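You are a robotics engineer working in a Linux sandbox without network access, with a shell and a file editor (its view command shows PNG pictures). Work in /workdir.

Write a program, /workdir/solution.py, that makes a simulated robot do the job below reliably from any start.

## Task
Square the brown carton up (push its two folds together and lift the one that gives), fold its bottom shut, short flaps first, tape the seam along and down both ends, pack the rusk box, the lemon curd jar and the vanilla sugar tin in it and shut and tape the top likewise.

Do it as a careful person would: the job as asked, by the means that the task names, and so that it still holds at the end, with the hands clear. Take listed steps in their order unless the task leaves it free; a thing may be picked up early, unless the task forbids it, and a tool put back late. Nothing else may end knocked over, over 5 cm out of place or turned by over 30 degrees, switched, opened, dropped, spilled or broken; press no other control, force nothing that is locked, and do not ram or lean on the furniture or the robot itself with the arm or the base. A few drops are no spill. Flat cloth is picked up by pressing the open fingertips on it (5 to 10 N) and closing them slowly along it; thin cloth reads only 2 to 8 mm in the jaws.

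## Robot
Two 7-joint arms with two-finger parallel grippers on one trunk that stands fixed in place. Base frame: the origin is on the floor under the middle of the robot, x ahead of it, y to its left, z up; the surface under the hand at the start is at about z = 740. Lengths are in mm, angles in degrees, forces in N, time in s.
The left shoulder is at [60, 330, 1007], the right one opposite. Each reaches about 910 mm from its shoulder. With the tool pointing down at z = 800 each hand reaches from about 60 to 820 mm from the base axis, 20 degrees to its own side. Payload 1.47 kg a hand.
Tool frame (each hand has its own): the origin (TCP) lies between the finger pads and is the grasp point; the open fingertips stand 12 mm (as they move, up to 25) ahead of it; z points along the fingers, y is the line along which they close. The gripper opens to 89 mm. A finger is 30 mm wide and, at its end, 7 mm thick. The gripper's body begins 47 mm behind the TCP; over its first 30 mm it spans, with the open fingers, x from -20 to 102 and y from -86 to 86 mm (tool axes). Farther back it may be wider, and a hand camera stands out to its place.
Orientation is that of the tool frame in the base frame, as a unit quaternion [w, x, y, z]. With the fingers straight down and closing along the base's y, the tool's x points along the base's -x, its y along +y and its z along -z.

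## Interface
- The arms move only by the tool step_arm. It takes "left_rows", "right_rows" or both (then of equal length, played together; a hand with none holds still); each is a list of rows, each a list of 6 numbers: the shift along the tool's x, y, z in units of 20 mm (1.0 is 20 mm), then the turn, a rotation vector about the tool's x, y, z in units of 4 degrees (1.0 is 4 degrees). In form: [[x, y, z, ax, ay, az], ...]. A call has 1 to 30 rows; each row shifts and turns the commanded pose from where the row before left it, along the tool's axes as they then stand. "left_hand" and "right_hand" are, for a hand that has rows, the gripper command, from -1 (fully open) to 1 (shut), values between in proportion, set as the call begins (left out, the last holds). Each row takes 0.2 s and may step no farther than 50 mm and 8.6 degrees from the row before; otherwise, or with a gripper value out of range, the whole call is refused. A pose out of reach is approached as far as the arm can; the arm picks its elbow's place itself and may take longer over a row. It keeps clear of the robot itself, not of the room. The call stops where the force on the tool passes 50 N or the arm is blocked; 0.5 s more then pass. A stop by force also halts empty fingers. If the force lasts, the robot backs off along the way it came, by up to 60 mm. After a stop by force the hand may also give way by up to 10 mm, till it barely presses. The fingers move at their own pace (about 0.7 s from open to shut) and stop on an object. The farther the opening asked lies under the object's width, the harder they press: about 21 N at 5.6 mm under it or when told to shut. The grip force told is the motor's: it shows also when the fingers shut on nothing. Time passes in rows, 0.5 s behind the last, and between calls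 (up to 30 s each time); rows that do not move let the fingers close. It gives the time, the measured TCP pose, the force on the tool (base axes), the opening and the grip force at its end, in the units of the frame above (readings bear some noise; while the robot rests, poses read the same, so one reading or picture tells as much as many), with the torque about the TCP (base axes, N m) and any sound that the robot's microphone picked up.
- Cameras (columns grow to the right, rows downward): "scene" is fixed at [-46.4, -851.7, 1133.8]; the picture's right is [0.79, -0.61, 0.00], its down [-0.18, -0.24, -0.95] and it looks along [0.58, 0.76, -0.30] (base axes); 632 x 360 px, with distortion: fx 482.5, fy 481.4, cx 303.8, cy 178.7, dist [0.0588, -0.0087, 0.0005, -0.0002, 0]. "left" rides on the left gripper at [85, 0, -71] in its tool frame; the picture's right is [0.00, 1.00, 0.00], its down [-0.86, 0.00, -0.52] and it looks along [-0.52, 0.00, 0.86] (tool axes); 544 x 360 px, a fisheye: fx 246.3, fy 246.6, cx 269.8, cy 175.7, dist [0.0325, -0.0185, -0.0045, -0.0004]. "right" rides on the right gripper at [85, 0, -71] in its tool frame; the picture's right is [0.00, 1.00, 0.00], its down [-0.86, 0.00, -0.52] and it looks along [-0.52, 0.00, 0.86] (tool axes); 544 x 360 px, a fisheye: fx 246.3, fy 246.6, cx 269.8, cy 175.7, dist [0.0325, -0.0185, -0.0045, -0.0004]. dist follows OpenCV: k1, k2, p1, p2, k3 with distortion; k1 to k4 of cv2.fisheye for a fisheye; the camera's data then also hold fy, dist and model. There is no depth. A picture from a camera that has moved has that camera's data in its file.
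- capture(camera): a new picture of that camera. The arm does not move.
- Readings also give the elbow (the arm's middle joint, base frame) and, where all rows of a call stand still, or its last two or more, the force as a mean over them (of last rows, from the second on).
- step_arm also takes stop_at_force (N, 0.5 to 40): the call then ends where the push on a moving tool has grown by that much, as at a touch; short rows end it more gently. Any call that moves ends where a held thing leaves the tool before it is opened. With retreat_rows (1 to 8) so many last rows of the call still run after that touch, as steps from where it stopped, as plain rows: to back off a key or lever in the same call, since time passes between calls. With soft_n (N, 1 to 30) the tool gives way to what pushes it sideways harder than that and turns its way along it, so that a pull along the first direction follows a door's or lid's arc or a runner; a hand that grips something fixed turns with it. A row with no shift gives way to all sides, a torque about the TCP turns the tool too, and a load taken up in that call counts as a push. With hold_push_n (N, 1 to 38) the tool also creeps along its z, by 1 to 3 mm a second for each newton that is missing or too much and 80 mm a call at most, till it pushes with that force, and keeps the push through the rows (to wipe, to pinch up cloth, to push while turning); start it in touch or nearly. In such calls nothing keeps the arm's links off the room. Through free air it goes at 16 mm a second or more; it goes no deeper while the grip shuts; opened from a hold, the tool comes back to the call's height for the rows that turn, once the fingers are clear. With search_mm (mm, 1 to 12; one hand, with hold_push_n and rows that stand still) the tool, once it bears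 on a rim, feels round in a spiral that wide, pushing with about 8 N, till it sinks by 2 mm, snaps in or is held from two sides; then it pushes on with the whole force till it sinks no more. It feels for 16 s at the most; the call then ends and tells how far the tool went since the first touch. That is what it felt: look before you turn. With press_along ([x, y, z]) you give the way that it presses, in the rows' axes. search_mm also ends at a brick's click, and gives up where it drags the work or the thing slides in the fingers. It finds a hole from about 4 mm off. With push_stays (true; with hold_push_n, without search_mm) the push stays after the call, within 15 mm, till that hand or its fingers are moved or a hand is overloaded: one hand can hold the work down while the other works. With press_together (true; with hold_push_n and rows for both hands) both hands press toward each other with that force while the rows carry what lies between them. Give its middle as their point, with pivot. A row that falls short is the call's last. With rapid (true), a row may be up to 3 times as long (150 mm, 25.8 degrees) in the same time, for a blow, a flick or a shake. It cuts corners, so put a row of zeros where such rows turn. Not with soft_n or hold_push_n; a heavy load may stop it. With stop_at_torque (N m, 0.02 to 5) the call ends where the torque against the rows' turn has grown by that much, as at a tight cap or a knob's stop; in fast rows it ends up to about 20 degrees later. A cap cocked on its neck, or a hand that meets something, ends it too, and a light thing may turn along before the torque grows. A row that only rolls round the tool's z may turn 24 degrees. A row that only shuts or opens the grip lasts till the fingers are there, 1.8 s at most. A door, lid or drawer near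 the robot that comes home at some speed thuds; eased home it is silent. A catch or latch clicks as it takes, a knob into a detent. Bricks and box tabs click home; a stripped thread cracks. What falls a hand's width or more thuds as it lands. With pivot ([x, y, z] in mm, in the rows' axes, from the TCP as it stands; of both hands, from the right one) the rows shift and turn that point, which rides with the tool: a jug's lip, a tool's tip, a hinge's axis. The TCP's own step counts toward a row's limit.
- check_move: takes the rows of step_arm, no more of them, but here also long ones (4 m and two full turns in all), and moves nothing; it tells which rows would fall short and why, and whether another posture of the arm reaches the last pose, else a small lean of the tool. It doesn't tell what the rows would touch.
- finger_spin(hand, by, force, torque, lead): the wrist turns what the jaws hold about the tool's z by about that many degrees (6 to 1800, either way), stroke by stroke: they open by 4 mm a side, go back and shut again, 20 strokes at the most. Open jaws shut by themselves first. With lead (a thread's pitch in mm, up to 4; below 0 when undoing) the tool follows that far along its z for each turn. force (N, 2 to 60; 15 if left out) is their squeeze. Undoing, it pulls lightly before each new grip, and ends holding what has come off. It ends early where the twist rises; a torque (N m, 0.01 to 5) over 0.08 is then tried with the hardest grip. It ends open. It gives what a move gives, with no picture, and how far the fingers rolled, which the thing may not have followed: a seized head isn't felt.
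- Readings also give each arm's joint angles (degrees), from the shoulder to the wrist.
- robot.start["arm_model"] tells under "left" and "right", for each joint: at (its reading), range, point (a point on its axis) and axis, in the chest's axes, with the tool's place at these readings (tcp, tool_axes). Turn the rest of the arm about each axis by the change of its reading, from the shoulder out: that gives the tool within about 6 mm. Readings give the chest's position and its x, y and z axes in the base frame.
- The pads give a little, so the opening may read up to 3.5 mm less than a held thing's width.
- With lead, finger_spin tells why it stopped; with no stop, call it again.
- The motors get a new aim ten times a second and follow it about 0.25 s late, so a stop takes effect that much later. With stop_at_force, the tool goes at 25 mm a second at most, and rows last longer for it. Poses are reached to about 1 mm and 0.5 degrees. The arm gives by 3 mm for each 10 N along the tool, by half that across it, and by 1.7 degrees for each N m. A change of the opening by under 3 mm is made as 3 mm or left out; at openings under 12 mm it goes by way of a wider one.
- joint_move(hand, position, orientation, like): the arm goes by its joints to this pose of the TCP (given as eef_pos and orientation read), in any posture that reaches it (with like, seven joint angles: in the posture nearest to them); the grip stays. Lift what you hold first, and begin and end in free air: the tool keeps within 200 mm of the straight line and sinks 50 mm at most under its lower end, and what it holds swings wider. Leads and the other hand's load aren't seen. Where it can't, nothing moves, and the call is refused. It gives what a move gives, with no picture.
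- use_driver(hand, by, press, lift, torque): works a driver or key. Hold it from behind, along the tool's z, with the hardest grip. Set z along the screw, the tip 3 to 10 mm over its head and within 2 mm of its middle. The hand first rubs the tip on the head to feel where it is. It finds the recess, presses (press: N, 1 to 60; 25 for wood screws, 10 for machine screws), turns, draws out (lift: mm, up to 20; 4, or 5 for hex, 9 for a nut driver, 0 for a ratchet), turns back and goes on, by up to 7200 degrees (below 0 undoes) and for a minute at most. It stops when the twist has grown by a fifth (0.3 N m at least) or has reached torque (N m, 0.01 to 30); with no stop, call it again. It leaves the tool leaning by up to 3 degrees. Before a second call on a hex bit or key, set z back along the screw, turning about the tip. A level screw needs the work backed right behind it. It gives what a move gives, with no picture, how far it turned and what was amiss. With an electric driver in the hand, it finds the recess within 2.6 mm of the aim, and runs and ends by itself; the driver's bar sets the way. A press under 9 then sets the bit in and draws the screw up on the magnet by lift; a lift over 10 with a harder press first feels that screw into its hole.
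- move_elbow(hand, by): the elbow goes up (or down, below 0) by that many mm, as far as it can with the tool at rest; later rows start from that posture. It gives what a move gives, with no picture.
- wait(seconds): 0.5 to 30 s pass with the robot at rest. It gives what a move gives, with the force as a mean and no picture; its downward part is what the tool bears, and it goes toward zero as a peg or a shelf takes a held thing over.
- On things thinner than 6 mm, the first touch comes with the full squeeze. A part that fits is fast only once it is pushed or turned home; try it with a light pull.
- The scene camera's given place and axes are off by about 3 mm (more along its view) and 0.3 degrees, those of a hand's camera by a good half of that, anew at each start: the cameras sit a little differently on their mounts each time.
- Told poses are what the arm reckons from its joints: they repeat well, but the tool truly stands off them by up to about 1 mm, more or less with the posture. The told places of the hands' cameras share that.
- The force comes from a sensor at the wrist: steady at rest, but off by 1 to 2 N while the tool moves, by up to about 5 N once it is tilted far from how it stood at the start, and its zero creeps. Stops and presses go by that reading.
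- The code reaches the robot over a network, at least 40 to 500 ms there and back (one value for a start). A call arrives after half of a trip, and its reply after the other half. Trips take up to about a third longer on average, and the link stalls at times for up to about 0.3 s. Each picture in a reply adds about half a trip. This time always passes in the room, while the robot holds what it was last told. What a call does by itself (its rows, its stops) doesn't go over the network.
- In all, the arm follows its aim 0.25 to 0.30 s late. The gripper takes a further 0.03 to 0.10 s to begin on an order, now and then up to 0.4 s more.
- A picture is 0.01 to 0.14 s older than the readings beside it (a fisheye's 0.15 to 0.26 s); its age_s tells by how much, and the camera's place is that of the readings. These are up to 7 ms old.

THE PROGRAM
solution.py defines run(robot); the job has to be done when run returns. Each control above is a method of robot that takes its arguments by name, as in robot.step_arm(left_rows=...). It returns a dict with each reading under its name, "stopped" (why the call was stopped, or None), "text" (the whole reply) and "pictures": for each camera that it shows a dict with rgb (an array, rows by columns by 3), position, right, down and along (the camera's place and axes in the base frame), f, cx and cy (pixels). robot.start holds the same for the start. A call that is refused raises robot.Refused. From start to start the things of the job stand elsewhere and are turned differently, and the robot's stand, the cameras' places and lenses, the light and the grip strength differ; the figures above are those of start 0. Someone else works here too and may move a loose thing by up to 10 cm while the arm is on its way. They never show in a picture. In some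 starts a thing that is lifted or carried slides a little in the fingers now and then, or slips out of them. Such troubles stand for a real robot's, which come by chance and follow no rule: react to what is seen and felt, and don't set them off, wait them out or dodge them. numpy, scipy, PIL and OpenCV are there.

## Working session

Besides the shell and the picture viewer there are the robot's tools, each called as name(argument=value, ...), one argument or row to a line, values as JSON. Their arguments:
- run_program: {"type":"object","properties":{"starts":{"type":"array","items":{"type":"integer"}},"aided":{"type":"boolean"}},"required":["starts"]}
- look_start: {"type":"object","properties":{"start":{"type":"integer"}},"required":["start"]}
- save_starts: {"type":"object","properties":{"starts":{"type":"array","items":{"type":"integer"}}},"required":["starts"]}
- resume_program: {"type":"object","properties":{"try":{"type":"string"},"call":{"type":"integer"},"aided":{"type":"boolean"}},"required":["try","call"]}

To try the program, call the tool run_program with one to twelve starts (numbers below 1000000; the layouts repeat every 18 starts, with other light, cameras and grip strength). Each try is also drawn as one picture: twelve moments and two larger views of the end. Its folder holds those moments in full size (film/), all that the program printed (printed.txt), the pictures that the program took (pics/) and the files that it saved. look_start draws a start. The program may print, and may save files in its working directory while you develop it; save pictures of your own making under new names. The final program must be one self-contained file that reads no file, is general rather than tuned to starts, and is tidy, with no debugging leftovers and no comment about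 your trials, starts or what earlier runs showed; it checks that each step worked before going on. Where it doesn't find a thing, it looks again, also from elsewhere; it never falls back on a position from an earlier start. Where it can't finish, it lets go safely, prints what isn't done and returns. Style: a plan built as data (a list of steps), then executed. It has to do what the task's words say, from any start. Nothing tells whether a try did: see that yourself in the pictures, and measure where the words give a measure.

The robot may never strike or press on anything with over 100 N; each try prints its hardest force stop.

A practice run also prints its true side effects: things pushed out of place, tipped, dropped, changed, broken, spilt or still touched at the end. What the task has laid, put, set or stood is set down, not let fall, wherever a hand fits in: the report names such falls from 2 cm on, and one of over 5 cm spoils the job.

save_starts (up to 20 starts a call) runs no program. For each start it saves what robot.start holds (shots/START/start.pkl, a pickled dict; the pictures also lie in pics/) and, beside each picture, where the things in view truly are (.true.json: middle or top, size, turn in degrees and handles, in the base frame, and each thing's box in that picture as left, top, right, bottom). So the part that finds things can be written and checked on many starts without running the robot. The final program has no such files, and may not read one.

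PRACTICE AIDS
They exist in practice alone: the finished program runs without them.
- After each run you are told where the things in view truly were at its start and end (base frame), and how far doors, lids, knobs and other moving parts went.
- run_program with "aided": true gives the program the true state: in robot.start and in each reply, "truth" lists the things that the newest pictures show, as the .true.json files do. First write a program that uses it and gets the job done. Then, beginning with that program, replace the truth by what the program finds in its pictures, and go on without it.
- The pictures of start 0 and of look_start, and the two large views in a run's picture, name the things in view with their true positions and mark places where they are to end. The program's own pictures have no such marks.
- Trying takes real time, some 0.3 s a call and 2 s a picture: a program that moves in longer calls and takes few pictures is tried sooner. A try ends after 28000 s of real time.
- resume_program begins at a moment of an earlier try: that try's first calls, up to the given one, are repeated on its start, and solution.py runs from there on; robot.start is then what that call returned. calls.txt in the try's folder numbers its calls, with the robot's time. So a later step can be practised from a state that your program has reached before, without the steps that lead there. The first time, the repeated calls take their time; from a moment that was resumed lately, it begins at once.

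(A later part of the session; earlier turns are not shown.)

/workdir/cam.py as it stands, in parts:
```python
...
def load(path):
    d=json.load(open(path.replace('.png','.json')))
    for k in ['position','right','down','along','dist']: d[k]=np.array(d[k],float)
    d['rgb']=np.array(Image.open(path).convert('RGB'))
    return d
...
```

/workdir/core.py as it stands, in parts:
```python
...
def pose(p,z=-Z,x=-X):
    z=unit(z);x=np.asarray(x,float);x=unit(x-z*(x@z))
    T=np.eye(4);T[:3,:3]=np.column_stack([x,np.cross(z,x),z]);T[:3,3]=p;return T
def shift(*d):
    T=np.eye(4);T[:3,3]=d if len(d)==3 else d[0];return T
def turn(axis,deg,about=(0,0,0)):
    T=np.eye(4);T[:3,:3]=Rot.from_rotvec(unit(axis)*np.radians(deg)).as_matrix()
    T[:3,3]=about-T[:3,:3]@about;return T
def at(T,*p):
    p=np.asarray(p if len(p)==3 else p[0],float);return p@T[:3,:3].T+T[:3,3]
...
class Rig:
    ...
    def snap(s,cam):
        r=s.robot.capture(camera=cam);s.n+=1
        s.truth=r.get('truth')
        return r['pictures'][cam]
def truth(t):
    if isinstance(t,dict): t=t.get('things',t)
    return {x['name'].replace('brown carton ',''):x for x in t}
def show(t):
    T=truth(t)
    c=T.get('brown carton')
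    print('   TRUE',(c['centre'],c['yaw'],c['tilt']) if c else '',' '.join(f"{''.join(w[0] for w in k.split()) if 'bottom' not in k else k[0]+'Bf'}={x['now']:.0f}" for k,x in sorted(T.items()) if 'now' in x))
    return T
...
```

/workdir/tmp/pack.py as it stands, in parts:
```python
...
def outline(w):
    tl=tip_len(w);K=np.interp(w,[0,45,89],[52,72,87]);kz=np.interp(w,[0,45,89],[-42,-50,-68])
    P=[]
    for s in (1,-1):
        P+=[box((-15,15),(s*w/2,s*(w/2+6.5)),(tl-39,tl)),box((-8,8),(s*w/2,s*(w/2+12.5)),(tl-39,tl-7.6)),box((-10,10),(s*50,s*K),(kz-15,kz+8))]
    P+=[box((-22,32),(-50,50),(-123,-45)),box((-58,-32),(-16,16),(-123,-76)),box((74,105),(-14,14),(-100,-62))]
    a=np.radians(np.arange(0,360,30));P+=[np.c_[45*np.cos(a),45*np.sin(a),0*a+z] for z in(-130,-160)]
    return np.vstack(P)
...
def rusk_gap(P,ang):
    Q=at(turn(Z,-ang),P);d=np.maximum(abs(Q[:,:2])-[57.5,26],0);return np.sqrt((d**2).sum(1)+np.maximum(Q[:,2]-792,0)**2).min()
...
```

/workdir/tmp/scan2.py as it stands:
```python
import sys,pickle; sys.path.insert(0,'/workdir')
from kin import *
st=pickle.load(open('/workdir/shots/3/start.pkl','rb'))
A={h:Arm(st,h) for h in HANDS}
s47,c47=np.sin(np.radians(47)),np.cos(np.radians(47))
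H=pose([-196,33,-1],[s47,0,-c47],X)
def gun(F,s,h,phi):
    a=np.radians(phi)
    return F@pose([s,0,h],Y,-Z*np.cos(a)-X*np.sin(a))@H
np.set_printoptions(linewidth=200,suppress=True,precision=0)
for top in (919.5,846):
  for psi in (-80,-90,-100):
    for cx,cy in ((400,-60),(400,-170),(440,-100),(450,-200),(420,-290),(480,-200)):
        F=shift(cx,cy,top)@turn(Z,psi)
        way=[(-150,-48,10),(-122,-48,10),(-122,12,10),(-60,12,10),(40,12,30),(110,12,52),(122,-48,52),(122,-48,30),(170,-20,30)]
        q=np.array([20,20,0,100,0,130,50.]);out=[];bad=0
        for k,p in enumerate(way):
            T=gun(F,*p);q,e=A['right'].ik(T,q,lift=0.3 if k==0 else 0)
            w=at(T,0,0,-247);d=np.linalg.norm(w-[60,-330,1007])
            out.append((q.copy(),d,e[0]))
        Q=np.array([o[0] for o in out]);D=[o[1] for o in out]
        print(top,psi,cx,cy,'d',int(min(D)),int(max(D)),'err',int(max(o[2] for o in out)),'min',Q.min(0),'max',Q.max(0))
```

```bash
cd /workdir
cat > tmp/pack3.py <<'E'
import sys; sys.path.insert(0,'/workdir'); sys.path.insert(0,'/workdir/tmp')
from pack import *
from scipy.optimize import differential_evolution
O=outline(61)
def tool2(u,v,al,lean,hz=28):
    a=np.radians(al);x=np.array([np.cos(a),np.sin(a),0])
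    return shift(u,v,748+hz)@turn(np.cross(Z,x),lean)@pose([0,0,0],-Z,x)@shift(0,0,-16)
def cl(T,splay):
    P=at(T,O);t=np.radians(splay);Q=P[P[:,2]<922]
    h=np.maximum(Q[:,2]-843,0)
    cv=np.where(h>76*np.cos(t)+5,99,(75+h*np.tan(t)-abs(Q[:,1]))*np.where(h>0,np.cos(t),1))
    return (110-abs(Q[:,0])).min(),cv.min()
for splay in (25,35,45):
    for al in (60,70,80,90):
        best=max((min(cl(tool2(0,v,al,l),splay)),v,l) for v in range(-40,10,2) for l in range(-25,11,2))
        print('rusk',splay,al,np.round(best,1))
    f=lambda p:-min(*cl(tool2(*p),splay),rusk_gap(at(tool2(*p),O),90)-3,p[0]-26-28-3,82-p[0]-3)
    r=differential_evolution(f,[(55,80),(-35,35),(110,185),(0,30)],seed=1,maxiter=40,popsize=12,tol=1e-2);print('round',r.x.round(),-r.fun,cl(tool2(*r.x),splay),rusk_gap(at(tool2(*r.x),O),90))
E
python tmp/pack3.py;  sed -i 's/for psi in (-80,-90,-100)/for psi in (-95,)/; s/for cx,cy in .*/for cx,cy in ((425,-150),(441,-150),(441,-200),(425,-220),(425,-290),(441,-290)):/' tmp/scan2.py && python tmp/scan2.py
```

```text
rusk 25 60 [  6.4   6.  -15. ]
rusk 25 70 [  3.4   6.  -15. ]
rusk 25 80 [  2.5   6.  -15. ]
rusk 25 90 [  3.9   6.  -15. ]
round [ 71. -10. 147.  17.] 4.2249589977801065 (np.float64(5.097637147851017), np.float64(4.2249589977801065)) 7.2269556683886025
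rusk 35 60 [  9.4   6.  -13. ]
rusk 35 70 [  6.6   0.  -11. ]
rusk 35 80 [  5.7   4.  -13. ]
rusk 35 90 [  7.   4. -13.]
round [ 71. -11. 147.  17.] 4.226032716740605 (np.float64(4.919787673933683), np.float64(4.226032716740605)) 7.548407634089122
rusk 45 60 [ 12.5   8.  -13. ]
rusk 45 70 [ 10.3   8.  -13. ]
rusk 45 80 [  9.7   8.  -13. ]
rusk 45 90 [ 10.5   8.  -13. ]
round [ 71. -11. 147.  17.] 4.228384977643032 (np.float64(5.109393393771882), np.float64(4.228384977643032)) 7.373362773069486
919.5 -95 425 -150 d 559 668 err 0 min [-17.  12. -13.  52.  15. 117. -44.] max [ 23.  32.   5.  91.  31. 136.  38.]
919.5 -95 441 -150 d 574 681 err 0 min [-19.  15. -11.  42.  16. 119. -42.] max [ 22.  38.   6.  87.  31. 137.  40.]
919.5 -95 441 -200 d 586 664 err 0 min [-24.  17. -12.  52.  13. 120. -46.] max [ 18.  32.   4.  82.  29. 141.  33.]
919.5 -95 425 -220 d 578 644 err 0 min [-24.  15. -14.  62.  10. 118. -50.] max [ 17.  31.   4.  85.  27. 142.  29.]
919.5 -95 425 -290 d 601 640 err 0 min [-32.  17. -14.  51.   5. 120. -55.] max [ 11.  42.   3.  80.  23. 151.  20.]
919.5 -95 441 -290 d 616 653 err 0 min [-34.  22. -12.  41.   7. 121. -52.] max [ 11.  47.   3.  75.  23. 154.  21.]
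846 -95 425 -150 d 537 638 err 0 min [-15.  12. -16.  70.  15. 107. -49.] max [ 24.  31.   4. 101.  28. 126.  30.]
846 -95 441 -150 d 552 651 err 0 min [-16.  15. -14.  64.  15. 109. -47.] max [ 23.  35.   4.  97.  28. 127.  31.]
846 -95 441 -200 d 564 634 err 0 min [-21.  17. -15.  71.  12. 109. -50.] max [ 19.  35.   3.  92.  25. 131.  25.]
846 -95 425 -220 d 556 613 err 0 min [-22.  14. -17.  78.  10. 107. -54.] max [ 18.  35.   4.  95.  24. 131.  23.]
846 -95 425 -290 d 576 623 err 0 min [-29.  15. -17.  65.   6. 109. -58.] max [ 12.  44.   3.  91.  21. 138.  15.]
846 -95 441 -290 d 590 636 err 0 min [-31.  19. -15.  59.   7. 110. -56.] max [ 11.  47.   3.  87.  20. 140.  16.]
```

```bash
mkdir -p /workdir/src && cd /workdir/src && cat > a_base.py <<'E'
"""Squares up a flat carton, shuts and tapes its bottom, packs it, shuts and tapes its top.

Lengths are in mm, angles in degrees, poses are 4 x 4 matrices in the base frame.
A carton frame has x (called u) along the seam to the robot's right, y (v) away from the robot, z up.
The gun frame lies in the roller's middle, x out of the nose, y to the tape roll, z out of the open side.
"""
import itertools
import re

import cv2
import numpy as np
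from scipy import ndimage, optimize
from scipy.spatial.transform import Rotation

X, Y, Z = np.eye(3)
HANDS = ('left', 'right')
SIDE = {'left': -1, 'right': 1}
SHOULDER = {'left': np.array([60., 330., 1007.]), 'right': np.array([60., -330., 1007.])}
TABLE = 740.

HALF_U, HALF_V, CARD = 110., 75., 3.3
END, FACE = HALF_U + CARD, HALF_V + CARD
SHORT_HINGE, LONG_HINGE, FLAP = 45., 50., 76.
ON_FLAPS, ON_BOTTOM = LONG_HINGE + FLAP, LONG_HINGE + CARD

ROLLER, GUN_LEVEL, HANDLE_WIDTH = 12., TABLE + 29.5, 22.
HANDLE = np.array([-196., 33., 0.])
HUB = np.array([-106., 58.5, 0.])
TAPE_LEG = 48.
GIVE = 0.55


class Trouble(Exception):
    """A step did not come out as it should."""


# ---------------------------------------------------------------- poses

inv = np.linalg.inv


def sin(degrees):
    return np.sin(np.radians(degrees))


def cos(degrees):
    return np.cos(np.radians(degrees))


def unit(v):
    return np.asarray(v, float) / np.linalg.norm(v)


def wrap(degrees, period=360.):
    return (degrees + period / 2) % period - period / 2


def bearing(v):
    return float(np.degrees(np.arctan2(v[1], v[0])))


def toward(degrees):
    return np.array([cos(degrees), sin(degrees), 0.])


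def shift(*d):
    T = np.eye(4)
    T[:3, 3] = d if len(d) == 3 else d[0]
    return T


def turn(axis, degrees):
    T = np.eye(4)
    T[:3, :3] = Rotation.from_rotvec(unit(axis) * np.radians(degrees)).as_matrix()
    return T


def frame(x, y, z, yaw):
    return shift(x, y, z) @ turn(Z, yaw)


def yaw_of(T):
    return bearing(T[:3, 0])


def at(T, *p):
    return np.asarray(p if len(p) == 3 else p[0], float) @ T[:3, :3].T + T[:3, 3]


def pose(p, z, x):
    z = unit(z)
    x = unit(x - z * (x @ z))
    T = shift(p)
    T[:3, :3] = np.column_stack([x, np.cross(z, x), z])
    return T


def downward(p, heading, lean=0., lean_to=0.):
    """A tool that points down, its x at the given heading, its body leaning to the bearing lean_to."""
    return shift(p) @ turn(toward(lean_to + 90), lean) @ pose(np.zeros(3), -Z, toward(heading))


def gap(A, B):
    angle = np.degrees(Rotation.from_matrix(A[:3, :3].T @ B[:3, :3]).magnitude())
    return np.linalg.norm(B[:3, 3] - A[:3, 3]), angle


def between(A, B, s):
    T = shift(A[:3, 3] + s * (B[:3, 3] - A[:3, 3]))
    step = Rotation.from_matrix(A[:3, :3].T @ B[:3, :3]).as_rotvec()
    T[:3, :3] = A[:3, :3] @ Rotation.from_rotvec(s * step).as_matrix()
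    return T


def raised(T, by):
    return shift(0, 0, by) @ T


def steps(a, b, size):
    """Values from just after a to b, no farther apart than size."""
    return np.linspace(a, b, int(np.ceil(abs(b - a) / size)) + 1)[1:]


def tip_length(width):
    return float(np.interp(width, [0, 20, 45, 67, 80, 89], [24.6, 25, 23.7, 20, 16, 12.4]))


def touching(T, point, where):
    """T moved so that the given point of the tool lies at where."""
    return shift(np.asarray(where, float) - at(T, point)) @ T


E
cat > b_rig.py <<'E'
# ---------------------------------------------------------------- the robot

class Rig:
    """Moves the hands along poses and keeps track of what they were last told."""

    def __init__(self, robot):
        self.robot = robot
        self.reading = robot.start
        self.aim = {hand: self.tool(hand) for hand in HANDS}

    def tool(self, hand):
        w, x, y, z = self.reading[hand + '_orientation']
        T = shift(self.reading[hand + '_eef_pos'])
        T[:3, :3] = Rotation.from_quat([x, y, z, w]).as_matrix()
        return T

    def force(self, hand):
        return np.array(self.reading[hand + '_force'])

    def torque(self, hand):
        return np.array(self.reading[hand + '_ft_torque'])

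    def width(self, hand):
        return self.reading[hand + '_width']

    def joints(self, hand):
        return np.array(self.reading[hand + '_joint angles'])

    def picture(self, camera):
        return self.robot.capture(camera=camera)['pictures'][camera]

    def call(self, **arguments):
        self.reading = self.robot.step_arm(**arguments)

    @staticmethod
    def rows(start, path):
        rows = []
        for T in path:
            step, start = inv(start) @ T, T
            spin = Rotation.from_matrix(step[:3, :3]).as_rotvec(degrees=True)
            rows.append([float(n) for n in (*(step[:3, 3] / 20), *(spin / 4))])
        return rows

    def play(self, paths, grips, **options):
        """Runs the paths, a pose a row. Tells whether they ended early at a touch."""
        count, done, restarts = len(next(iter(paths.values()))), 0, 0
        while done < count:
            arguments = dict(options)
            for hand, path in paths.items():
                part = path[done:done + 30]
                arguments[hand + '_rows'] = self.rows(self.aim[hand], part)
                self.aim[hand] = part[-1]
                if hand in grips:
                    arguments[hand + '_hand'] = float(np.clip(1 - grips[hand] / 44.4, -1, 1))
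            self.call(**arguments)
            why = self.reading['stopped']
            if why:
                self.aim = {hand: self.tool(hand) for hand in HANDS}
                if 'left the tool' in why and restarts < 8:
                    restarts += 1
                    done = self.rejoin(paths, done, why)
                    continue
                if 'stop_at_force' in options and 'left the tool' not in why:
                    return True
                raise Trouble(why)
            for hand in paths:
                way, angle = gap(self.aim[hand], self.tool(hand))
                if (way > 5 + 0.8 * np.linalg.norm(self.force(hand))
                        or angle > 3 + 3 * np.linalg.norm(self.torque(hand))):
                    self.aim[hand] = self.tool(hand)
                    raise Trouble(f'the {hand} hand fell short by {way:.0f} mm and {angle:.0f} degrees')
            done += 30
        return False

    def rejoin(self, paths, done, why):
        """The row to go on from after a call ended because the fingers came free of something."""
        count = len(next(iter(paths.values())))
        told = re.search(r'row (\d+)', why)
        row = min(done + (int(told.group(1)) if told else 30), count - 1)

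        def distance(k):
            return sum(way + 3 * angle for way, angle in (gap(self.aim[h], paths[h][k]) for h in paths))
        return min(range(max(done, row - 4), row + 1), key=distance)

    def move(self, left=None, right=None, speed=35., swing=7., rest=0, grips=None, **options):
        """Moves each hand to a pose or through a list of poses, by at most speed mm and swing degrees a row."""
        ways = {hand: [self.aim[hand]] + (goal if isinstance(goal, list) else [goal])
                for hand, goal in zip(HANDS, (left, right)) if goal is not None}
        longest = max(len(way) for way in ways.values())
        paths = {hand: [] for hand in ways}
        for way in ways.values():
            way += [way[-1]] * (longest - len(way))
        for k in range(longest - 1):
            gaps = [gap(way[k], way[k + 1]) for way in ways.values()]
            count = max(1, int(np.ceil(max(max(d / speed, a / swing) for d, a in gaps) - 1e-6)))
            for hand, way in ways.items():
                paths[hand] += [between(way[k], way[k + 1], (i + 1) / count) for i in range(count)]
        for path in paths.values():
            path += [path[-1]] * rest
        return self.play(paths, grips or {}, **options)

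    def grip(self, **widths):
        self.move(**{hand: self.aim[hand] for hand in widths}, grips=widths)

    def settle(self, *hands):
        """Takes hands that touch nothing as being where they were told to be."""
        for hand in hands:
            self.aim[hand] = self.tool(hand)

    def route(self, hand, goal, height):
        """Poses that lead up, across at the given height and to above the goal, sparing the wrist's last joint."""
        def split(T):
            axis = np.cross(-Z, T[:3, 2])
            tilt = axis / (np.linalg.norm(axis) + 1e-9) * np.arccos(np.clip(-T[2, 2], -1, 1))
            heading = bearing(Rotation.from_rotvec(-tilt).apply(T[:3, 0]))
            outward = bearing(at(T, 0, 0, -200) - SHOULDER[hand])
            return tilt, outward, wrap(heading - outward)

        start = self.aim[hand]
        (tilt0, out0, twist0), (tilt1, out1, twist1) = split(start), split(goal)
        read = -SIDE[hand] * self.joints(hand)[6]
        twist0 = read + wrap(twist0 - read)
        p0, p1 = (np.array([*T[:2, 3], max(T[2, 3], height)]) for T in (start, goal))
        poses = [shift(p0 - start[:3, 3]) @ start]
        for s in np.linspace(0, 1, 7)[1:]:
            heading = out0 + twist0 + s * (wrap(out1 - out0) + twist1 - twist0)
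            T = downward(p0 + s * (p1 - p0), heading)
            T[:3, :3] = Rotation.from_rotvec(tilt0 + s * (tilt1 - tilt0)).as_matrix() @ T[:3, :3]
            poses.append(T)
        return poses + [goal]

    def travel(self, height, left=None, right=None, grips=None, speed=45.):
        goals = {hand: goal for hand, goal in zip(HANDS, (left, right)) if goal is not None}
        self.move(**{hand: self.route(hand, goal, height) for hand, goal in goals.items()},
                  speed=speed, swing=8.4, grips=grips)
        self.settle(*goals)


E
cat > d_job.py <<'E'
# ---------------------------------------------------------------- the job

WORK_YAW = -97.
SHUT_TIP = np.array([[a * x, b * y, z] for x, y, z in ((15, 6, 24.6), (8, 12.5, 17))
                     for a in (1, -1) for b in (1, -1)])
CARRY_GRIP = pose(HANDLE, [sin(47), 0, -cos(47)], X)
DRAG_GRIP = pose(HANDLE, -Z, X)


def on_flap(tool, hinge, outward, angle, radius, off=0., inside=False):
    """The shut fingertips, turned like tool, on a flap that is folded in by angle; in the carton's frame."""
    along = Z * cos(angle) - outward * sin(angle)
    normal = (outward * cos(angle) + Z * sin(angle)) * (-1 if inside else 1)
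    tip = np.array([0, 0, tip_length(0)])
    depth = -(((SHUT_TIP - tip) @ tool[:3, :3].T) @ normal).min()
    return touching(tool, tip, hinge + radius * along + normal * (depth + off + (0 if inside else CARD)))


class Job:
    def __init__(self, robot):
        self.rig = Rig(robot)
        self.eyes = Eyes(self.rig)
        self.flat = self.box = self.gun = self.gun_home = self.spot = self.in_hand = None
        self.goods = {}

    # ---- looking round

    def survey(self):
        self.flat = self.eyes.flat_carton()
        self.gun_home = self.gun = self.eyes.gun()
        self.goods = {name: self.eyes.good(name) for name in GOODS}
        x = float(np.clip(self.flat[0, 3] - 80, 425, 440))
        self.spot = np.array([x, self.clear_of_goods(x, WORK_YAW, END + 112, -150.)])

    def clear_of_goods(self, x, yaw, distance, most):
        """The y, at most the given one, of a carton's middle that has all goods that far off its left."""
        u = toward(yaw)
        return min([most] + [(T[:2, 3] @ u[:2] + distance - x * u[0]) / u[1] for T in self.goods.values()])

    def rest_pose(self, hand):
        return downward([340, -SIDE[hand] * 330 + SIDE[hand] * (130 if hand == 'left' else 60), 1030], SIDE[hand] * 20)

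    # ---- the tape gun

    def drag_gun(self, *way):
        rig = self.rig
        self.gun = self.eyes.gun(self.gun)
        grip = self.gun @ DRAG_GRIP
        rig.travel(900, right=raised(grip, 60), grips={'right': 50})
        rig.move(right=grip, speed=15)
        rig.grip(right=0)
        if abs(rig.width('right') - HANDLE_WIDTH) > 4:
            raise Trouble('the fingers missed the handle of the tape gun')
        rig.move(right=[raised(T @ DRAG_GRIP, 1) for T in way], speed=15, swing=3)
        self.gun = way[-1]
        rig.grip(right=45)
        rig.move(right=raised(rig.aim['right'], 60))

    def parking(self):
        hub = at(self.gun_home, HUB)
        return frame(735, hub[1] - 25, GUN_LEVEL, 5) @ shift(-HUB)

    def park_gun(self):
        self.drag_gun(shift(10, -20, 0) @ self.gun, self.parking())

    def return_gun(self):
        self.drag_gun(shift(10, -20, 0) @ self.gun_home, self.gun_home)

    def pick_gun(self):
        rig = self.rig
        self.gun = self.eyes.gun(self.gun)
        grip = self.gun @ CARRY_GRIP
        rig.travel(880, right=raised(grip, 14), grips={'right': 44})
        rig.move(right=raised(grip, -9), speed=2, stop_at_force=4)
        rig.grip(right=0)
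        if abs(rig.width('right') - HANDLE_WIDTH) > 4:
            raise Trouble('the fingers missed the handle of the tape gun')
        self.in_hand = inv(self.gun) @ rig.tool('right')
        rig.move(right=raised(self.gun, 35) @ self.in_hand, speed=8)

    def put_gun_down(self):
        rig = self.rig
        self.gun = self.parking()
        rig.move(right=[self.gun_over(self.gun, 80), self.gun_over(self.gun, 45), raised(self.gun, 25) @ self.in_hand],
                 speed=22, swing=5)
        rig.move(right=raised(self.gun, -1) @ self.in_hand, speed=5, rest=1)
        rig.grip(right=44)
        rig.move(right=raised(rig.aim['right'], 70))
        self.in_hand = None

    def gun_over(self, G, dip):
        """The hand that holds the gun nose down by dip, a little above where it lies at G."""
        return raised(G, 40) @ shift(-1.7 * dip, 0, 0) @ turn(Y, dip) @ self.in_hand

    # ---- squaring up

    def slide_flat(self):
        rig = self.rig
        goal = frame(450, self.clear_of_goods(450, -90, HALF_U + 150, min(-130., self.flat[1, 3] - 15)), TABLE, -90)
        for _ in range(3):
            self.flat = self.eyes.flat_carton(self.flat)
            way, angle = gap(self.flat, goal)
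            if way < 18 and angle < 6:
                return

            def hands(carton, height):
                return {hand: carton @ pose([u, 0, height + tip_length(60)], -Z, -X)
                        for hand, u in (('left', -45), ('right', 205))}
            rig.travel(880, **hands(self.flat, 30), grips={'left': 60, 'right': 60})
            rig.move(**hands(self.flat, 2), speed=6, rest=1)
            aside = shift(0, -25, 0)
            stations = [hands(T, 2) for T in (aside @ self.flat, aside @ goal, goal)]
            rig.move(**{hand: [s[hand] for s in stations] for hand in HANDS}, speed=10, swing=2)
            rig.move(**hands(goal, 60), speed=15)
            self.flat = goal
        raise Trouble('the flat carton does not slide to where there is room')

    def square_up(self):
        rig, C = self.rig, self.flat
        tip = tip_length(60)

        def stop(u, lean):
            return C @ shift(u, 0, 1 + 30 * sin(lean) + max(0, lean - 6) / 2) @ turn(Y, -lean) @ pose([-15, 0, tip], -Z, -X)

        def lifter(u, z, overhang):
            return C @ shift(u, 0, z) @ turn(Y, -overhang) @ pose([15, 0, tip - 10], -Z, -X)

        def presser(u, z, lean):
            return C @ shift(u, 0, z) @ turn(Y, lean) @ pose([0, 0, tip], -Z, -X)

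        def fold(angle):
            return HALF_U + 2 * HALF_V * cos(angle) + CARD * sin(angle), CARD + 2 + 2 * HALF_V * sin(angle)

        def backing(angle, push=0.):
            return stop(-HALF_U + push - CARD * sin(angle), np.interp(angle, [50, 82], [6, 18]))

        def opening(angle):
            share = np.interp(angle, [9, 16, 30], [1, 0.55, 0.12])
            u, z = fold(angle)
            return backing(angle, 20 * share), lifter(u - 12 * share, z, np.interp(angle, [10, 40], [12, 0]))

        def overfolding(angle):
            push = np.interp(angle, [22, 32, 60, 72, 82, 100, 130], [-8, 3, 1.5, 2, 6, 6, 3])
            lean = np.interp(angle, [30, 62, 82, 100], [60, 50, 15, 0])
            way = np.interp(angle, [60, 82], [angle / 2, 90])
            return presser(HALF_U + 1.5 + 2 * HALF_V * cos(angle) - push * cos(way),
                           CARD + 2.5 + 2 * HALF_V * sin(angle) - push * sin(way), lean)

        def both(pairs, **how):
            rig.move([pair[0] for pair in pairs], [pair[1] for pair in pairs], **how)

        rig.travel(860, stop(-118, 6), lifter(268, 11, 12), grips={'left': 60, 'right': 60}, speed=30)
        rig.move(stop(-HALF_U + 20, 6), lifter(260 - 12, 11, 12), speed=2, rest=1)
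        both([opening(a) for a in steps(2, 16, 1.8)], speed=2)
        both([opening(a) for a in steps(16, 30, 3.5)], speed=8, rest=2)
        if np.linalg.norm(rig.force('right')) > 15:
            raise Trouble('the carton did not open')
        both([opening(a) for a in steps(30, 82, 6)] + [(backing(a, 2.5), lifter(*fold(a), 0)) for a in steps(82, 15, 5)],
             speed=10)
        rig.move(right=[lifter(290, 80, 0), presser(290, 90, 60)])
        rig.move(right=overfolding(20), speed=10)
        both([(backing(a, 2.5), overfolding(a)) for a in steps(20, 84, 4)], speed=8, rest=1)
        rig.move(left=[stop(-122, 18), raised(stop(-135, 18), 60), raised(stop(-230, 18), 200)], speed=25)
        rig.move(right=[overfolding(a) for a in (*steps(84, 136, 4), *steps(136, 92, 4))], speed=9)
        rig.move(right=raised(rig.aim['right'], 20), speed=3)
        self.box = C @ shift(0, 0, FACE)

    # ---- turning the carton over

    def roll(self, state, goal, contact, wrist):
        """Takes the carton between both hands and sets it down at goal, rolled a quarter turn away from the robot."""
        rig = self.rig
        self.box = start = self.eyes.box(self.box, state)
        corners = box_corners(state)

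        def hands(carton, off):
            poses = {}
            for hand, side in SIDE.items():
                T = pose(np.zeros(3), [-side * cos(38), 0, -sin(38)], Z)
                T = touching(T, [15, 0, tip_length(45)], [side * (END + off), 0, 0])
                poses[hand] = carton @ shift(0, *contact) @ turn(X, wrist) @ T
            return poses

        def rolled(s):
            T = between(start, goal @ turn(X, -90), s)
            return raised(T, TABLE + 10 - at(T, corners)[:, 2].min())

        rig.travel(start[2, 3] + corners[:, 2].max() + 30, **hands(start, 30), grips={'left': 45, 'right': 45})
        rig.move(**hands(start, 4), speed=8)
        rig.move(**hands(start, -3.5), speed=2, rest=2)
        self.check_squeeze(start)
        path = [hands(rolled(s), -3.5) for s in np.linspace(0, 1, 16)]
        rig.move(**{hand: [p[hand] for p in path] for hand in HANDS}, speed=16, swing=6)
        self.check_squeeze(goal)
        end = goal @ turn(X, -90)
        rig.move(**hands(raised(end, -0.5), -3.5), speed=4, rest=1)
        rig.move(**hands(end, 30), speed=8)
        self.box = goal

    def check_squeeze(self, carton):
        if (self.rig.force('right') - self.rig.force('left')) @ carton[:3, 0] < 4:
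            raise Trouble('the carton is not between the hands')

    def stand_on_top_flaps(self):
        self.roll('tube', frame(*self.spot, TABLE + ON_FLAPS, WORK_YAW), (0, 38), 62)

    def lay_on_side(self):
        self.roll('taped bottom up', frame(470, self.spot[1] - 10, TABLE + FACE, -85), (-38, 0), 28)

    def stand_on_bottom(self):
        self.roll('taped on side', frame(*self.spot, TABLE + ON_BOTTOM, WORK_YAW), (-24, 38), 62)

    # ---- flaps

    def fold_short_flaps(self, state, peak):
        rig = self.rig
        self.box = F = self.eyes.box(self.box, state)

        def tips(angles, off=0.):
            return {hand: [F @ on_flap(downward(np.zeros(3), 90 - 90 * side, np.interp(a, [110, 150], [15, 6]), 90 - 90 * side),
                                       np.array([side * HALF_U, 0, SHORT_HINGE]), side * X, a,
                                       np.interp(a, [110, 165], [52, 42]), off) for a in angles]
                    for hand, side in SIDE.items()}
        start = tips([0], 14)
        rig.travel(F[2, 3] + ON_FLAPS + 45, start['left'][0], start['right'][0], grips={'left': 0, 'right': 0})
        rig.move(**tips([0, *steps(0, peak, 8), *steps(peak, 55, 10)]), speed=9)
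        rig.move(**{hand: F @ shift(side * 45, 0, 80) @ inv(F) @ rig.aim[hand] for hand, side in SIDE.items()}, speed=20)

    def long_flap_tip(self, hand, angle, radius, off=0., u=-40., lean=30.):
        side = SIDE[hand]
        return self.box @ on_flap(downward(np.zeros(3), 0, lean, 90 * side), np.array([u, side * HALF_V, LONG_HINGE]),
                                  side * Y, angle, radius, off)

    def fold_long_flaps(self, state, opened):
        rig = self.rig
        self.box = F = self.eyes.box(self.box, state)
        clear = F[2, 3] + ON_FLAPS + 40

        def fork(height):
            T = downward(np.zeros(3), 90, 12, 90)
            return F @ touching(T, [15, 0, tip_length(89)], [0, 42, SHORT_HINGE + height])

        def near(angle, off=0.):
            return self.long_flap_tip('left', angle, np.interp(angle, [40, 90], [60, 42]), off)

        def far(angle, off=0.):
            return self.long_flap_tip('right', angle, np.interp(angle, [40, 90], [60, 42]), off, 45,
                                      np.interp(angle, [0, 70], [12, 28]))
        rig.travel(clear, near(opened, 22), fork(50), grips={'left': 0, 'right': 89})
        rig.move(right=fork(-6), speed=6, rest=1)
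        rig.move(left=[near(a) for a in (opened, *steps(opened, 90, 8))] + [near(90, -6)], speed=9, rest=1)
        rig.move(right=fork(30), speed=10)
        rig.travel(clear, right=far(opened, 25), grips={'right': 0})
        rig.move(right=[far(a) for a in (opened, *steps(opened, 90, 8))], speed=9)
        rig.move(left=[near(90, -1), self.holder(-3, -1, -40), self.holder(-3, -7, -40)], speed=6, rest=1)
        rig.move(right=F @ shift(30, 30, 70) @ inv(F) @ rig.aim['right'], speed=12)

    def holder(self, v, height, u, lean=25.):
        """The left fingertips' edge on the shut flaps."""
        T = downward(np.zeros(3), 0, lean, -90)
        return self.box @ touching(T, [0, 6, tip_length(0)], [u, v, ON_BOTTOM + height])

    def splay_long_flaps(self):
        rig = self.rig
        self.box = F = self.eyes.box(self.box, 'open')

        def tips(angles, off=0.):
            return {hand: [F @ on_flap(downward(np.zeros(3), 0, np.interp(a, [-40, 0], [0, 12]), 90 * side),
                                       np.array([0, side * HALF_V, LONG_HINGE]), side * Y, a, 56, off, inside=True)
                           for a in angles] for hand, side in SIDE.items()}
        start = tips([0], 8)
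        rig.travel(F[2, 3] + ON_FLAPS + 40, start['left'][0], start['right'][0], grips={'left': 0, 'right': 0})
        rig.move(**tips([0, *steps(0, -97, 8), *steps(-97, -40, 10)]), speed=9)
        rig.move(**{hand: raised(rig.aim[hand], 50) for hand in HANDS}, speed=20)

    # ---- taping

    def roller(self, u, height, tilt, v=0.):
        """The hand that holds the roller at u and that high above the shut flaps, the handle tilted ahead."""
        return self.box @ pose([u, v, ON_BOTTOM + height], Y, -Z * cos(tilt) - X * sin(tilt)) @ self.in_hand

    def tape(self, state):
        rig = self.rig
        self.box = F = self.eyes.box(self.box, state)
        rig.move(left=[self.holder(-3, -1, -40), self.holder(-3, -1, 30), self.holder(-3, -7, 30)], speed=8)
        self.pick_gun()
        wall, top = END + ROLLER, ROLLER
        rig.move(right=[self.gun_over(self.gun, 45), self.gun_over(self.gun, 80), self.roller(170, 40, 10, 65),
                        self.roller(-wall - 45, 40, 10, 65), self.roller(-wall - 40, 10, 10)], speed=24, swing=5)
        rig.move(left=self.holder(-3, -7, 30), right=self.roller(-wall - 14, -TAPE_LEG, 10), speed=12, rest=2)
        rig.settle('right')
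        free = rig.force('right')

        def press(place, direction, wanted):
            """Feels for the offset along direction at which the roller bears on the carton with that force."""
            offset = place.pop()
            for _ in range(12):
                rig.move(right=F @ shift(offset * direction) @ inv(F) @ self.roller(*place), speed=3, rest=2)
                felt = -(rig.force('right') - free) @ (F[:3, :3] @ direction)
                if abs(felt - wanted) < 1.2:
                    return offset
                offset += float(np.clip((wanted - felt) * 0.9, -4, 4))
            raise Trouble('the roller does not find the carton')

        start = -wall + press([-wall, -TAPE_LEG, 10, 0., -2.], X, 4.5)
        rig.move(right=[self.roller(start, -2, 10), self.roller(start + 2, 4, 10), self.roller(start + 6, 7, 10),
                        self.roller(start + 25, 7, 10)], speed=4)
        level = top - press([start + 25, top, 10, 0., 5.], -Z, 8)
        rig.move(left=[self.holder(-3, 2, 30), self.holder(-62, 2, 10, 32), self.holder(-62, -8, 10, 32)], speed=10)
        rig.move(right=[self.roller(20, level, 25), self.roller(END - 10, level - 2, 52)], speed=7, swing=3)
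        finish = wall - 5
        rig.move(right=[self.roller(END - 3, level - 2, 52), self.roller(finish - 3, 3, 52), self.roller(finish, -4, 52),
                        self.roller(finish, -12, 52)], speed=3)
        finish = wall - press([wall, -12, 52, 0., 5.], -X, 4.5)
        rig.move(right=self.roller(finish, -TAPE_LEG, 52), speed=4, rest=2)
        self.finish = finish


def box_corners(state):
    low, high = {'tube': (-ON_FLAPS, ON_FLAPS), 'taped bottom up': (-ON_FLAPS, ON_BOTTOM),
                 'taped on side': (-ON_FLAPS, ON_BOTTOM)}[state]
    lying = state != 'taped bottom up'
    return np.array([[u, h, w] if lying else [u, w, h]
                     for u in (-END, END) for w in (-FACE, FACE) for h in (low, high)])
E
cat > c_eyes.py <<'E'
# ---------------------------------------------------------------- seeing
GOODS = ('rusk box', 'lemon curd jar', 'vanilla sugar tin')
class Eyes:
    def __init__(self, rig):
        self.rig = rig

E
cd /workdir && cat > dev.py <<'E'
"""dev wrapper: builds job.py from src/, truth-driven eyes, logging, resume at step boundaries"""
import sys,os,pickle,json,time,importlib.util
sys.path.insert(0,'/workdir')
import numpy as np
import job as J
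from job import *
np.set_printoptions(precision=1,suppress=True,linewidth=200)
def tdict(t):
    if isinstance(t,dict): t=t.get('things',t)
    return {x['name'].replace('brown carton ',''):x for x in (t or [])}
def brief(T):
    c=T.get('brown carton')
    return (f"{c['centre']} {c['yaw']} {c['tilt']} " if c else '')+' '.join(f"{''.join(w[0] for w in k.split()) if 'bottom' not in k else k[0]+'Bf'}={x['now']:.0f}" for k,x in sorted(T.items()) if 'now' in x)
class Counter:
    def __init__(s,robot): s.r=robot;s.n=0;s.start=robot.start;s.Refused=robot.Refused;s.last=None;s.moved=0;s.shots=[];s.tag=''
    def __getattr__(s,k):
        f=getattr(s.r,k)
        def g(**a):
            r=f(**a);s.n+=1;s.last=r
            if k=='capture':
                s.shots.append(dict(n=s.n,tag=s.tag,cam=a['camera'],pic=r['pictures'][a['camera']],truth=r.get('truth')))
                pickle.dump(s.shots[-1],open(f'shot_{s.n:03d}.pkl','wb'))
            elif k!='check_move':
                s.moved=s.n
                hs=[h for h in HANDS if h+'_rows' in a or a.get('hand')==h]
                print(f"  #{s.n} t{r['clock']:.0f} {k[:4]}{len(a.get(hs[0]+'_rows',[])) if hs else ''}",*[f"{h[0]}:{np.array(r[h+'_eef_pos']).round().astype(int)} F{np.array(r[h+'_force'])} w{r[h+'_width']:.0f} q{np.array(r[h+'_joint angles']).round().astype(int)}".replace('  ',' ').replace('  ',' ') for h in hs],(r['stopped'] or '')[:90],*[l for l in r['text'].split('\n') if 'sound' in l.lower()])
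            return r
        return g
class TrueEyes(J.Eyes):
    def __init__(s,rig): s.rig=rig
    def T(s,cams=('right',),need=None):
        out={}
        for c in cams:
            s.rig.picture(c);out.update(tdict(s.rig.robot.last.get('truth')))
            if need and need in out: break
        return out
    def view(s,hand,point,heading,height,clear=0):
        cam=np.array(point,float)+height*Z+0.27*height*toward(heading)
        s.rig.travel(clear,**{hand:downward(cam-85*toward(heading)-71*Z,heading)})
    def flat_carton(s,prior=None):
        if prior is None: c=tdict(s.rig.robot.start['truth'])['brown carton']
        else:
            s.rig.robot.tag='flat';s.view('right',at(prior,75,0,0),0,330,900);c=s.T()['brown carton']
        return frame(*c['centre'][:2],TABLE,c['yaw'])
    def gun(s,prior=None):
        if prior is None:
            c=tdict(s.rig.robot.start['truth']).get('red tape gun')
            if c is None: s.view('right',[450,-550,TABLE],0,350,1000);c=s.T()['red tape gun']
        else:
            s.rig.robot.tag='gun';s.view('right',at(prior,-150,45,0),yaw_of(prior),220,s.rig.aim['right'][2,3]);c=s.T()['red tape gun']
        return frame(*c['centre'][:2],GUN_LEVEL,c['yaw'])@shift(141.5,-50.5,0)
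    def good(s,name,prior=None,hand=None):
        if prior is None: c=tdict(s.rig.robot.start['truth'])[name]
        else:
            s.rig.robot.tag='good '+name;c=s.T((hand,))[name]
        return frame(*c['centre'][:2],TABLE+10,c['yaw'])
    def box(s,prior,state):
        s.rig.robot.tag='box '+state
        s.view('right',at(prior,10,0,60),yaw_of(prior)+90,260,prior[2,3]+175)
        T=s.T(('right','scene','left'),'brown carton');print('   TRUE',state,brief(T))
        c=T['brown carton'];yaw=yaw_of(prior)+wrap(c['yaw']-yaw_of(prior),180)
        F=frame(*c['centre'][:2],prior[2,3],yaw)
        if 45<c['tilt']<135: F=min((F@shift(0,d,0) for d in (76.6,-76.6)),key=lambda A:gap(A,prior)[0])
        print('   off prior',at(inv(prior),F[:3,3]),round(yaw-yaw_of(prior),1));return F
def session(robot,plan,resume=None,eyes=TrueEyes):
    """plan: list of (method name,args...) or callables; resume=(run, step index)"""
    R=Counter(robot);job=J.Job(R)
    if eyes: job.eyes=eyes(job.rig)
    first=0;saved={}
    if resume:
        saved=pickle.load(open(f'/workdir/runs/{resume[0]}/states.pkl','rb'));first=resume[1]
        saved={k:v for k,v in saved.items() if k<=first}
        n,aim,state=pickle.loads(saved[first]);R.n=R.moved=n;job.rig.aim=aim;job.__dict__.update(state)
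    for i,st in enumerate(plan):
        if i<first: continue
        saved[i]=pickle.dumps((R.moved,job.rig.aim,{k:v for k,v in job.__dict__.items() if k not in('rig','eyes')}))
        pickle.dump(saved,open('states.pkl','wb'))
        print(f'== step {i} (resume call {R.moved})',st if not callable(st) else st.__name__)
        try:
            st(job) if callable(st) else getattr(job,st[0])(*st[1:])
        except Trouble as e:
            print('TROUBLE',e)
            R.tag='trouble'
            for c in('scene','left','right'): job.rig.picture(c);print('   TRUE',brief(tdict(R.last.get('truth'))))
            return
    saved[len(plan)]=pickle.dumps((R.moved,job.rig.aim,{k:v for k,v in job.__dict__.items() if k not in('rig','eyes')}))
    pickle.dump(saved,open('states.pkl','wb'));print(f'== end {len(plan)} (resume call {R.moved})')
def peek(job,cams=('scene',)):
    job.rig.robot.tag='peek'
    for c in cams: job.rig.picture(c);print('   TRUE',brief(tdict(job.rig.robot.last.get('truth'))))
E
cat > build.sh <<'E'
#!/bin/sh
cd /workdir && cat src/[a-z]_*.py > job.py && python -c "import job"
E
chmod +x build.sh && ./build.sh && cat > solution.py <<'E'
import sys; sys.path.insert(0,'/workdir')
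from dev import *
PLAN=[('survey',),('park_gun',),('slide_flat',),('square_up',),('stand_on_top_flaps',),('fold_short_flaps','bottom up',140),('fold_long_flaps','bottom short',0),('tape','bottom shut')]
def run(robot): session(robot,PLAN)
E
```

```text
(no output)
```

run_program(
  starts=[0],
  aided=true,
)

```text
start 0: the program ran to its end; ended at 125 s after 45 calls; force stops 0; side effects: none; picture: runs/033_start0/film.png
truly, at the start (base frame, mm): brown carton middle [399.0, -190.0, 742.0], turned -68.0 degrees; rusk box middle [342.0, 223.0, 770.0], turned 23.0 degrees; brown carton inside top [357.0, -207.0, 818.0], turned -68.0 degrees; lemon curd jar middle [363.0, 135.0, 772.0], turned 20.0 degrees; vanilla sugar tin middle [412.0, 57.0, 770.0], turned 20.0 degrees; brown carton back wall middle [455.0, -328.0, 751.0], turned to 178.0 degrees (shut 90.0, open 0.0); gift board middle [372.0, 138.0, 745.0], turned 20.0 degrees; brown carton back top flap middle [538.0, -295.0, 751.0], turned to 0.0 degrees (shut 90.0, open 0.0); brown carton back bottom flap middle [373.0, -362.0, 751.0], turned to 0.0 degrees (shut 90.0, open 0.0); brown carton right top flap middle [547.0, -329.0, 744.0], turned to -0.0 degrees (shut 90.0, open 0.0); brown carton right bottom flap middle [390.0, -393.0, 744.0], turned to -0.0 degrees (shut 90.0, open 0.0); carton leaflet middle [698.0, 23.0, 873.0], turned -90.0 degrees; brown carton left wall middle [385.0, -157.0, 748.0], turned to 2.0 degrees (shut 90.0, open 0.0); brown carton front top flap middle [481.0, -156.0, 742.0], turned to 0.0 degrees (shut 90.0, open 0.0); brown carton front bottom flap middle [316.0, -223.0, 742.0], turned to 0.0 degrees (shut 90.0, open 0.0); brown carton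 left top flap middle [464.0, -125.0, 748.0], turned to 0.0 degrees (shut 90.0, open 0.0)
truly, at the end (base frame, mm): brown carton middle [448.0, -207.0, 742.0], turned -89.0 degrees; rusk box middle [342.0, 223.0, 770.0], turned 23.0 degrees; brown carton inside top [404.0, -207.0, 818.0], turned -89.0 degrees; lemon curd jar middle [363.0, 135.0, 772.0], turned 20.0 degrees; vanilla sugar tin middle [412.0, 57.0, 770.0], turned 20.0 degrees; brown carton back wall middle [451.0, -349.0, 791.0], turned to 162.2 degrees (shut 90.0, open 0.0); brown carton right wall middle [452.0, -389.0, 765.0], turned to 17.8 degrees (shut 90.0, open 0.0); brown carton back bottom flap middle [362.0, -351.0, 791.0], turned to 0.0 degrees (shut 90.0, open 0.0); brown carton back top flap middle [540.0, -348.0, 791.0], turned to 0.0 degrees (shut 90.0, open 0.0); brown carton right bottom flap middle [367.0, -390.0, 765.0], turned to 0.0 degrees (shut 90.0, open 0.0); brown carton left wall middle [448.0, -167.0, 768.0], turned to 17.8 degrees (shut 90.0, open 0.0); brown carton right top flap middle [537.0, -387.0, 765.0], turned to -0.0 degrees (shut 90.0, open 0.0); brown carton left bottom flap middle [363.0, -169.0, 768.0], turned to 0.0 degrees (shut 90.0, open 0.0); brown carton left top flap middle [533.0, -166.0, 768.0], turned to 0.0 degrees (shut 90.0, open 0.0); brown carton front bottom flap middle [360.0, -208.0, 742.0], turned to 0.1 degrees (shut 90.0, open 0.0); gift board middle [372.0, 138.0, 745.0], turned 20.0 degrees
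truly, parts that move: brown carton back wall turns from 90 (shut) to 0 (open) degrees: 178 at the start, 124.7 to 178 on the way, 162.2 at the end; brown carton back top flap turns from 90 (shut) to 0 (open) degrees: 0 at the start, 0 to 0 on the way, 0 at the end; brown carton back bottom flap turns from 90 (shut) to 0 (open) degrees: 0 at the start, 0 to 0 on the way, 0 at the end; brown carton right top flap turns from 90 (shut) to 0 (open) degrees: -0 at the start, -0 to -0 on the way, -0 at the end; brown carton right bottom flap turns from 90 (shut) to 0 (open) degrees: -0 at the start, -0 to -0 on the way, 0 at the end; brown carton left wall turns from 90 (shut) to 0 (open) degrees: 2 at the start, 2 to 55.3 on the way, 17.8 at the end; brown carton front top flap turns from 90 (shut) to 0 (open) degrees: 0 at the start, 0 to 0.2 on the way, 0.2 at the end; brown carton front bottom flap turns from 90 (shut) to 0 (open) degrees: 0 at the start, 0 to 0.1 on the way, 0.1 at the end
8 l:[448 -76 764] F[0.4 4.4 1.4] w59 q[ 43 32 3 111 5 33 132] r:[ 454 -459 833] F[ 0.1 -5.3 0.7] w59 q[ 57 5 -73 140 1 37 -108] 
  #27 t76 step30 l:[446 -76 764] F[-0.3 0.9 0.1] w59 q[ 42 31 3 112 6 32 131] r:[ 453 -419 877] F[ 0.2 -0.6 0.4] w59 q[ 54 -12 -66 138 -15 48 -92] 
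  #28 t80 step16 l:[447 -77 764] F[-0.7 3.3 1. ] w59 q[ 43 32 3 111 5 33 132] r:[ 453 -473 796] F[ 0.1 -4.1 1.7] w59 q[ 41 17 -60 138 26 36 -130] 
  #29 t83 step11 r:[ 454 -510 840] F[-1.6 1.8 -1.2] w59 q[ -15 44 -39 97 54 109 -162] 
  #30 t84 step5 r:[ 454 -480 809] F[-1.4 1.7 -0.4] w59 q[ -12 44 -37 103 55 103 -164] 
  #31 t91 step30 l:[447 -72 772] F[-0.5 -0.1 -0.5] w59 q[ 32 28 13 119 18 22 118] r:[ 451 -346 909] F[-0.3 0.2 -0.2] w59 q[ 23 -9 -33 136 16 56 -111] 
  #32 t92 step3 l:[446 -72 772] F[-0.5 -0.2 -0.4] w59 q[ 31 28 14 120 19 21 116] r:[ 452 -334 911] F[-0.9 -0.1 -0.2] w59 q[ 23 -11 -29 138 10 54 -103] 
  #33 t95 step11 l:[444 48 971] F[-0.4 0.2 -0.5] w59 q[ 21 -6 9 126 21 52 110] 
  #34 t102 step30 r:[ 449 -222 882] F[ 0.2 0. -0.2] w59 q[ 29 -6 -13 138 -1 47 -75] 
  #35 t106 step18 r:[ 451 -311 911] F[-0.5 0.1 0.5] w59 q[ 27 -12 -27 138 2 52 -92] 
  #36 t108 step7 r:[ 451 -311 932] F[ 0. -0.1 -0.2] w59 q[ 27 -14 -26 136 1 56 -90] 
== step 4 (resume call 36) ('stand_on_top_flaps',)
  #37 t112 step15 r:[ 435 -213 1068] F[-0.3 0.2 0. ] w59 q[ 18 -17 -1 118 0 79 16] 
   TRUE tube [448.0, -207.0, 742.0] -89.0 0 bBf=0 btf=0 bw=162 fBf=0 ftf=0 lBf=0 ltf=0 lw=18 rBf=0
   off prior [ 4.  -1.1  0. ] 0.0
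  #39 t120 step30 l:[442 -34 928] F[-0.9 0.2 -2.6] w45 q[ 157 -38 -116 153 -6 -57 -95] r:[ 448 -373 931] F[-1.3 2. -0.4] w45 q[ 49 -72 -90 154 -3 33 -153] 
  #40 t121 step3 l:[442 -37 857] F[-0.9 -0.1 -2.6] w45 q[ 164 -59 -126 148 -13 -66 -115] r:[ 448 -378 858] F[-1.6 2.3 -0.6] w45 q[ 53 -82 -106 150 -18 32 -158] 
  #41 t122 step4 l:[442 -62 858] F[-0.7 -0.2 -2.4] w45 q[ 166 -62 -122 145 -8 -65 -119] r:[ 448 -353 858] F[-1.7 2.5 -0.5] w45 q[ 54 -82 -107 154 -19 27 -158] 
  #42 t124 step6 l:[443 -70 858] F[-0.9 -0.2 -2.5] w45 q[ 167 -62 -122 144 -7 -65 -120] r:[ 448 -346 858] F[-1.4 2.4 -0.5] w45 q[ 55 -82 -108 155 -20 25 -158] 
TROUBLE the carton is not between the hands
   TRUE [448.0, -207.0, 742.0] -89.0 0 bBf=0 btf=0 bw=162 fBf=0 ftf=0 lBf=0 ltf=0 lw=18 rBf=0 rtf=-0 rw=18
   TRUE [448.0, -207.0, 742.0] -89.0 0 bBf=0 btf=0 bw=162 fBf=0 ftf=0 lBf=0 ltf=0 lw=18 rBf=0 rtf=-0 rw=18
   TRUE [448.0, -207.0, 742.0] -89.0 0 bBf=0 btf=0 bw=162 fBf=0 lBf=0 ltf=0 lw=18 rBf=0 rtf=-0 rw=18
```

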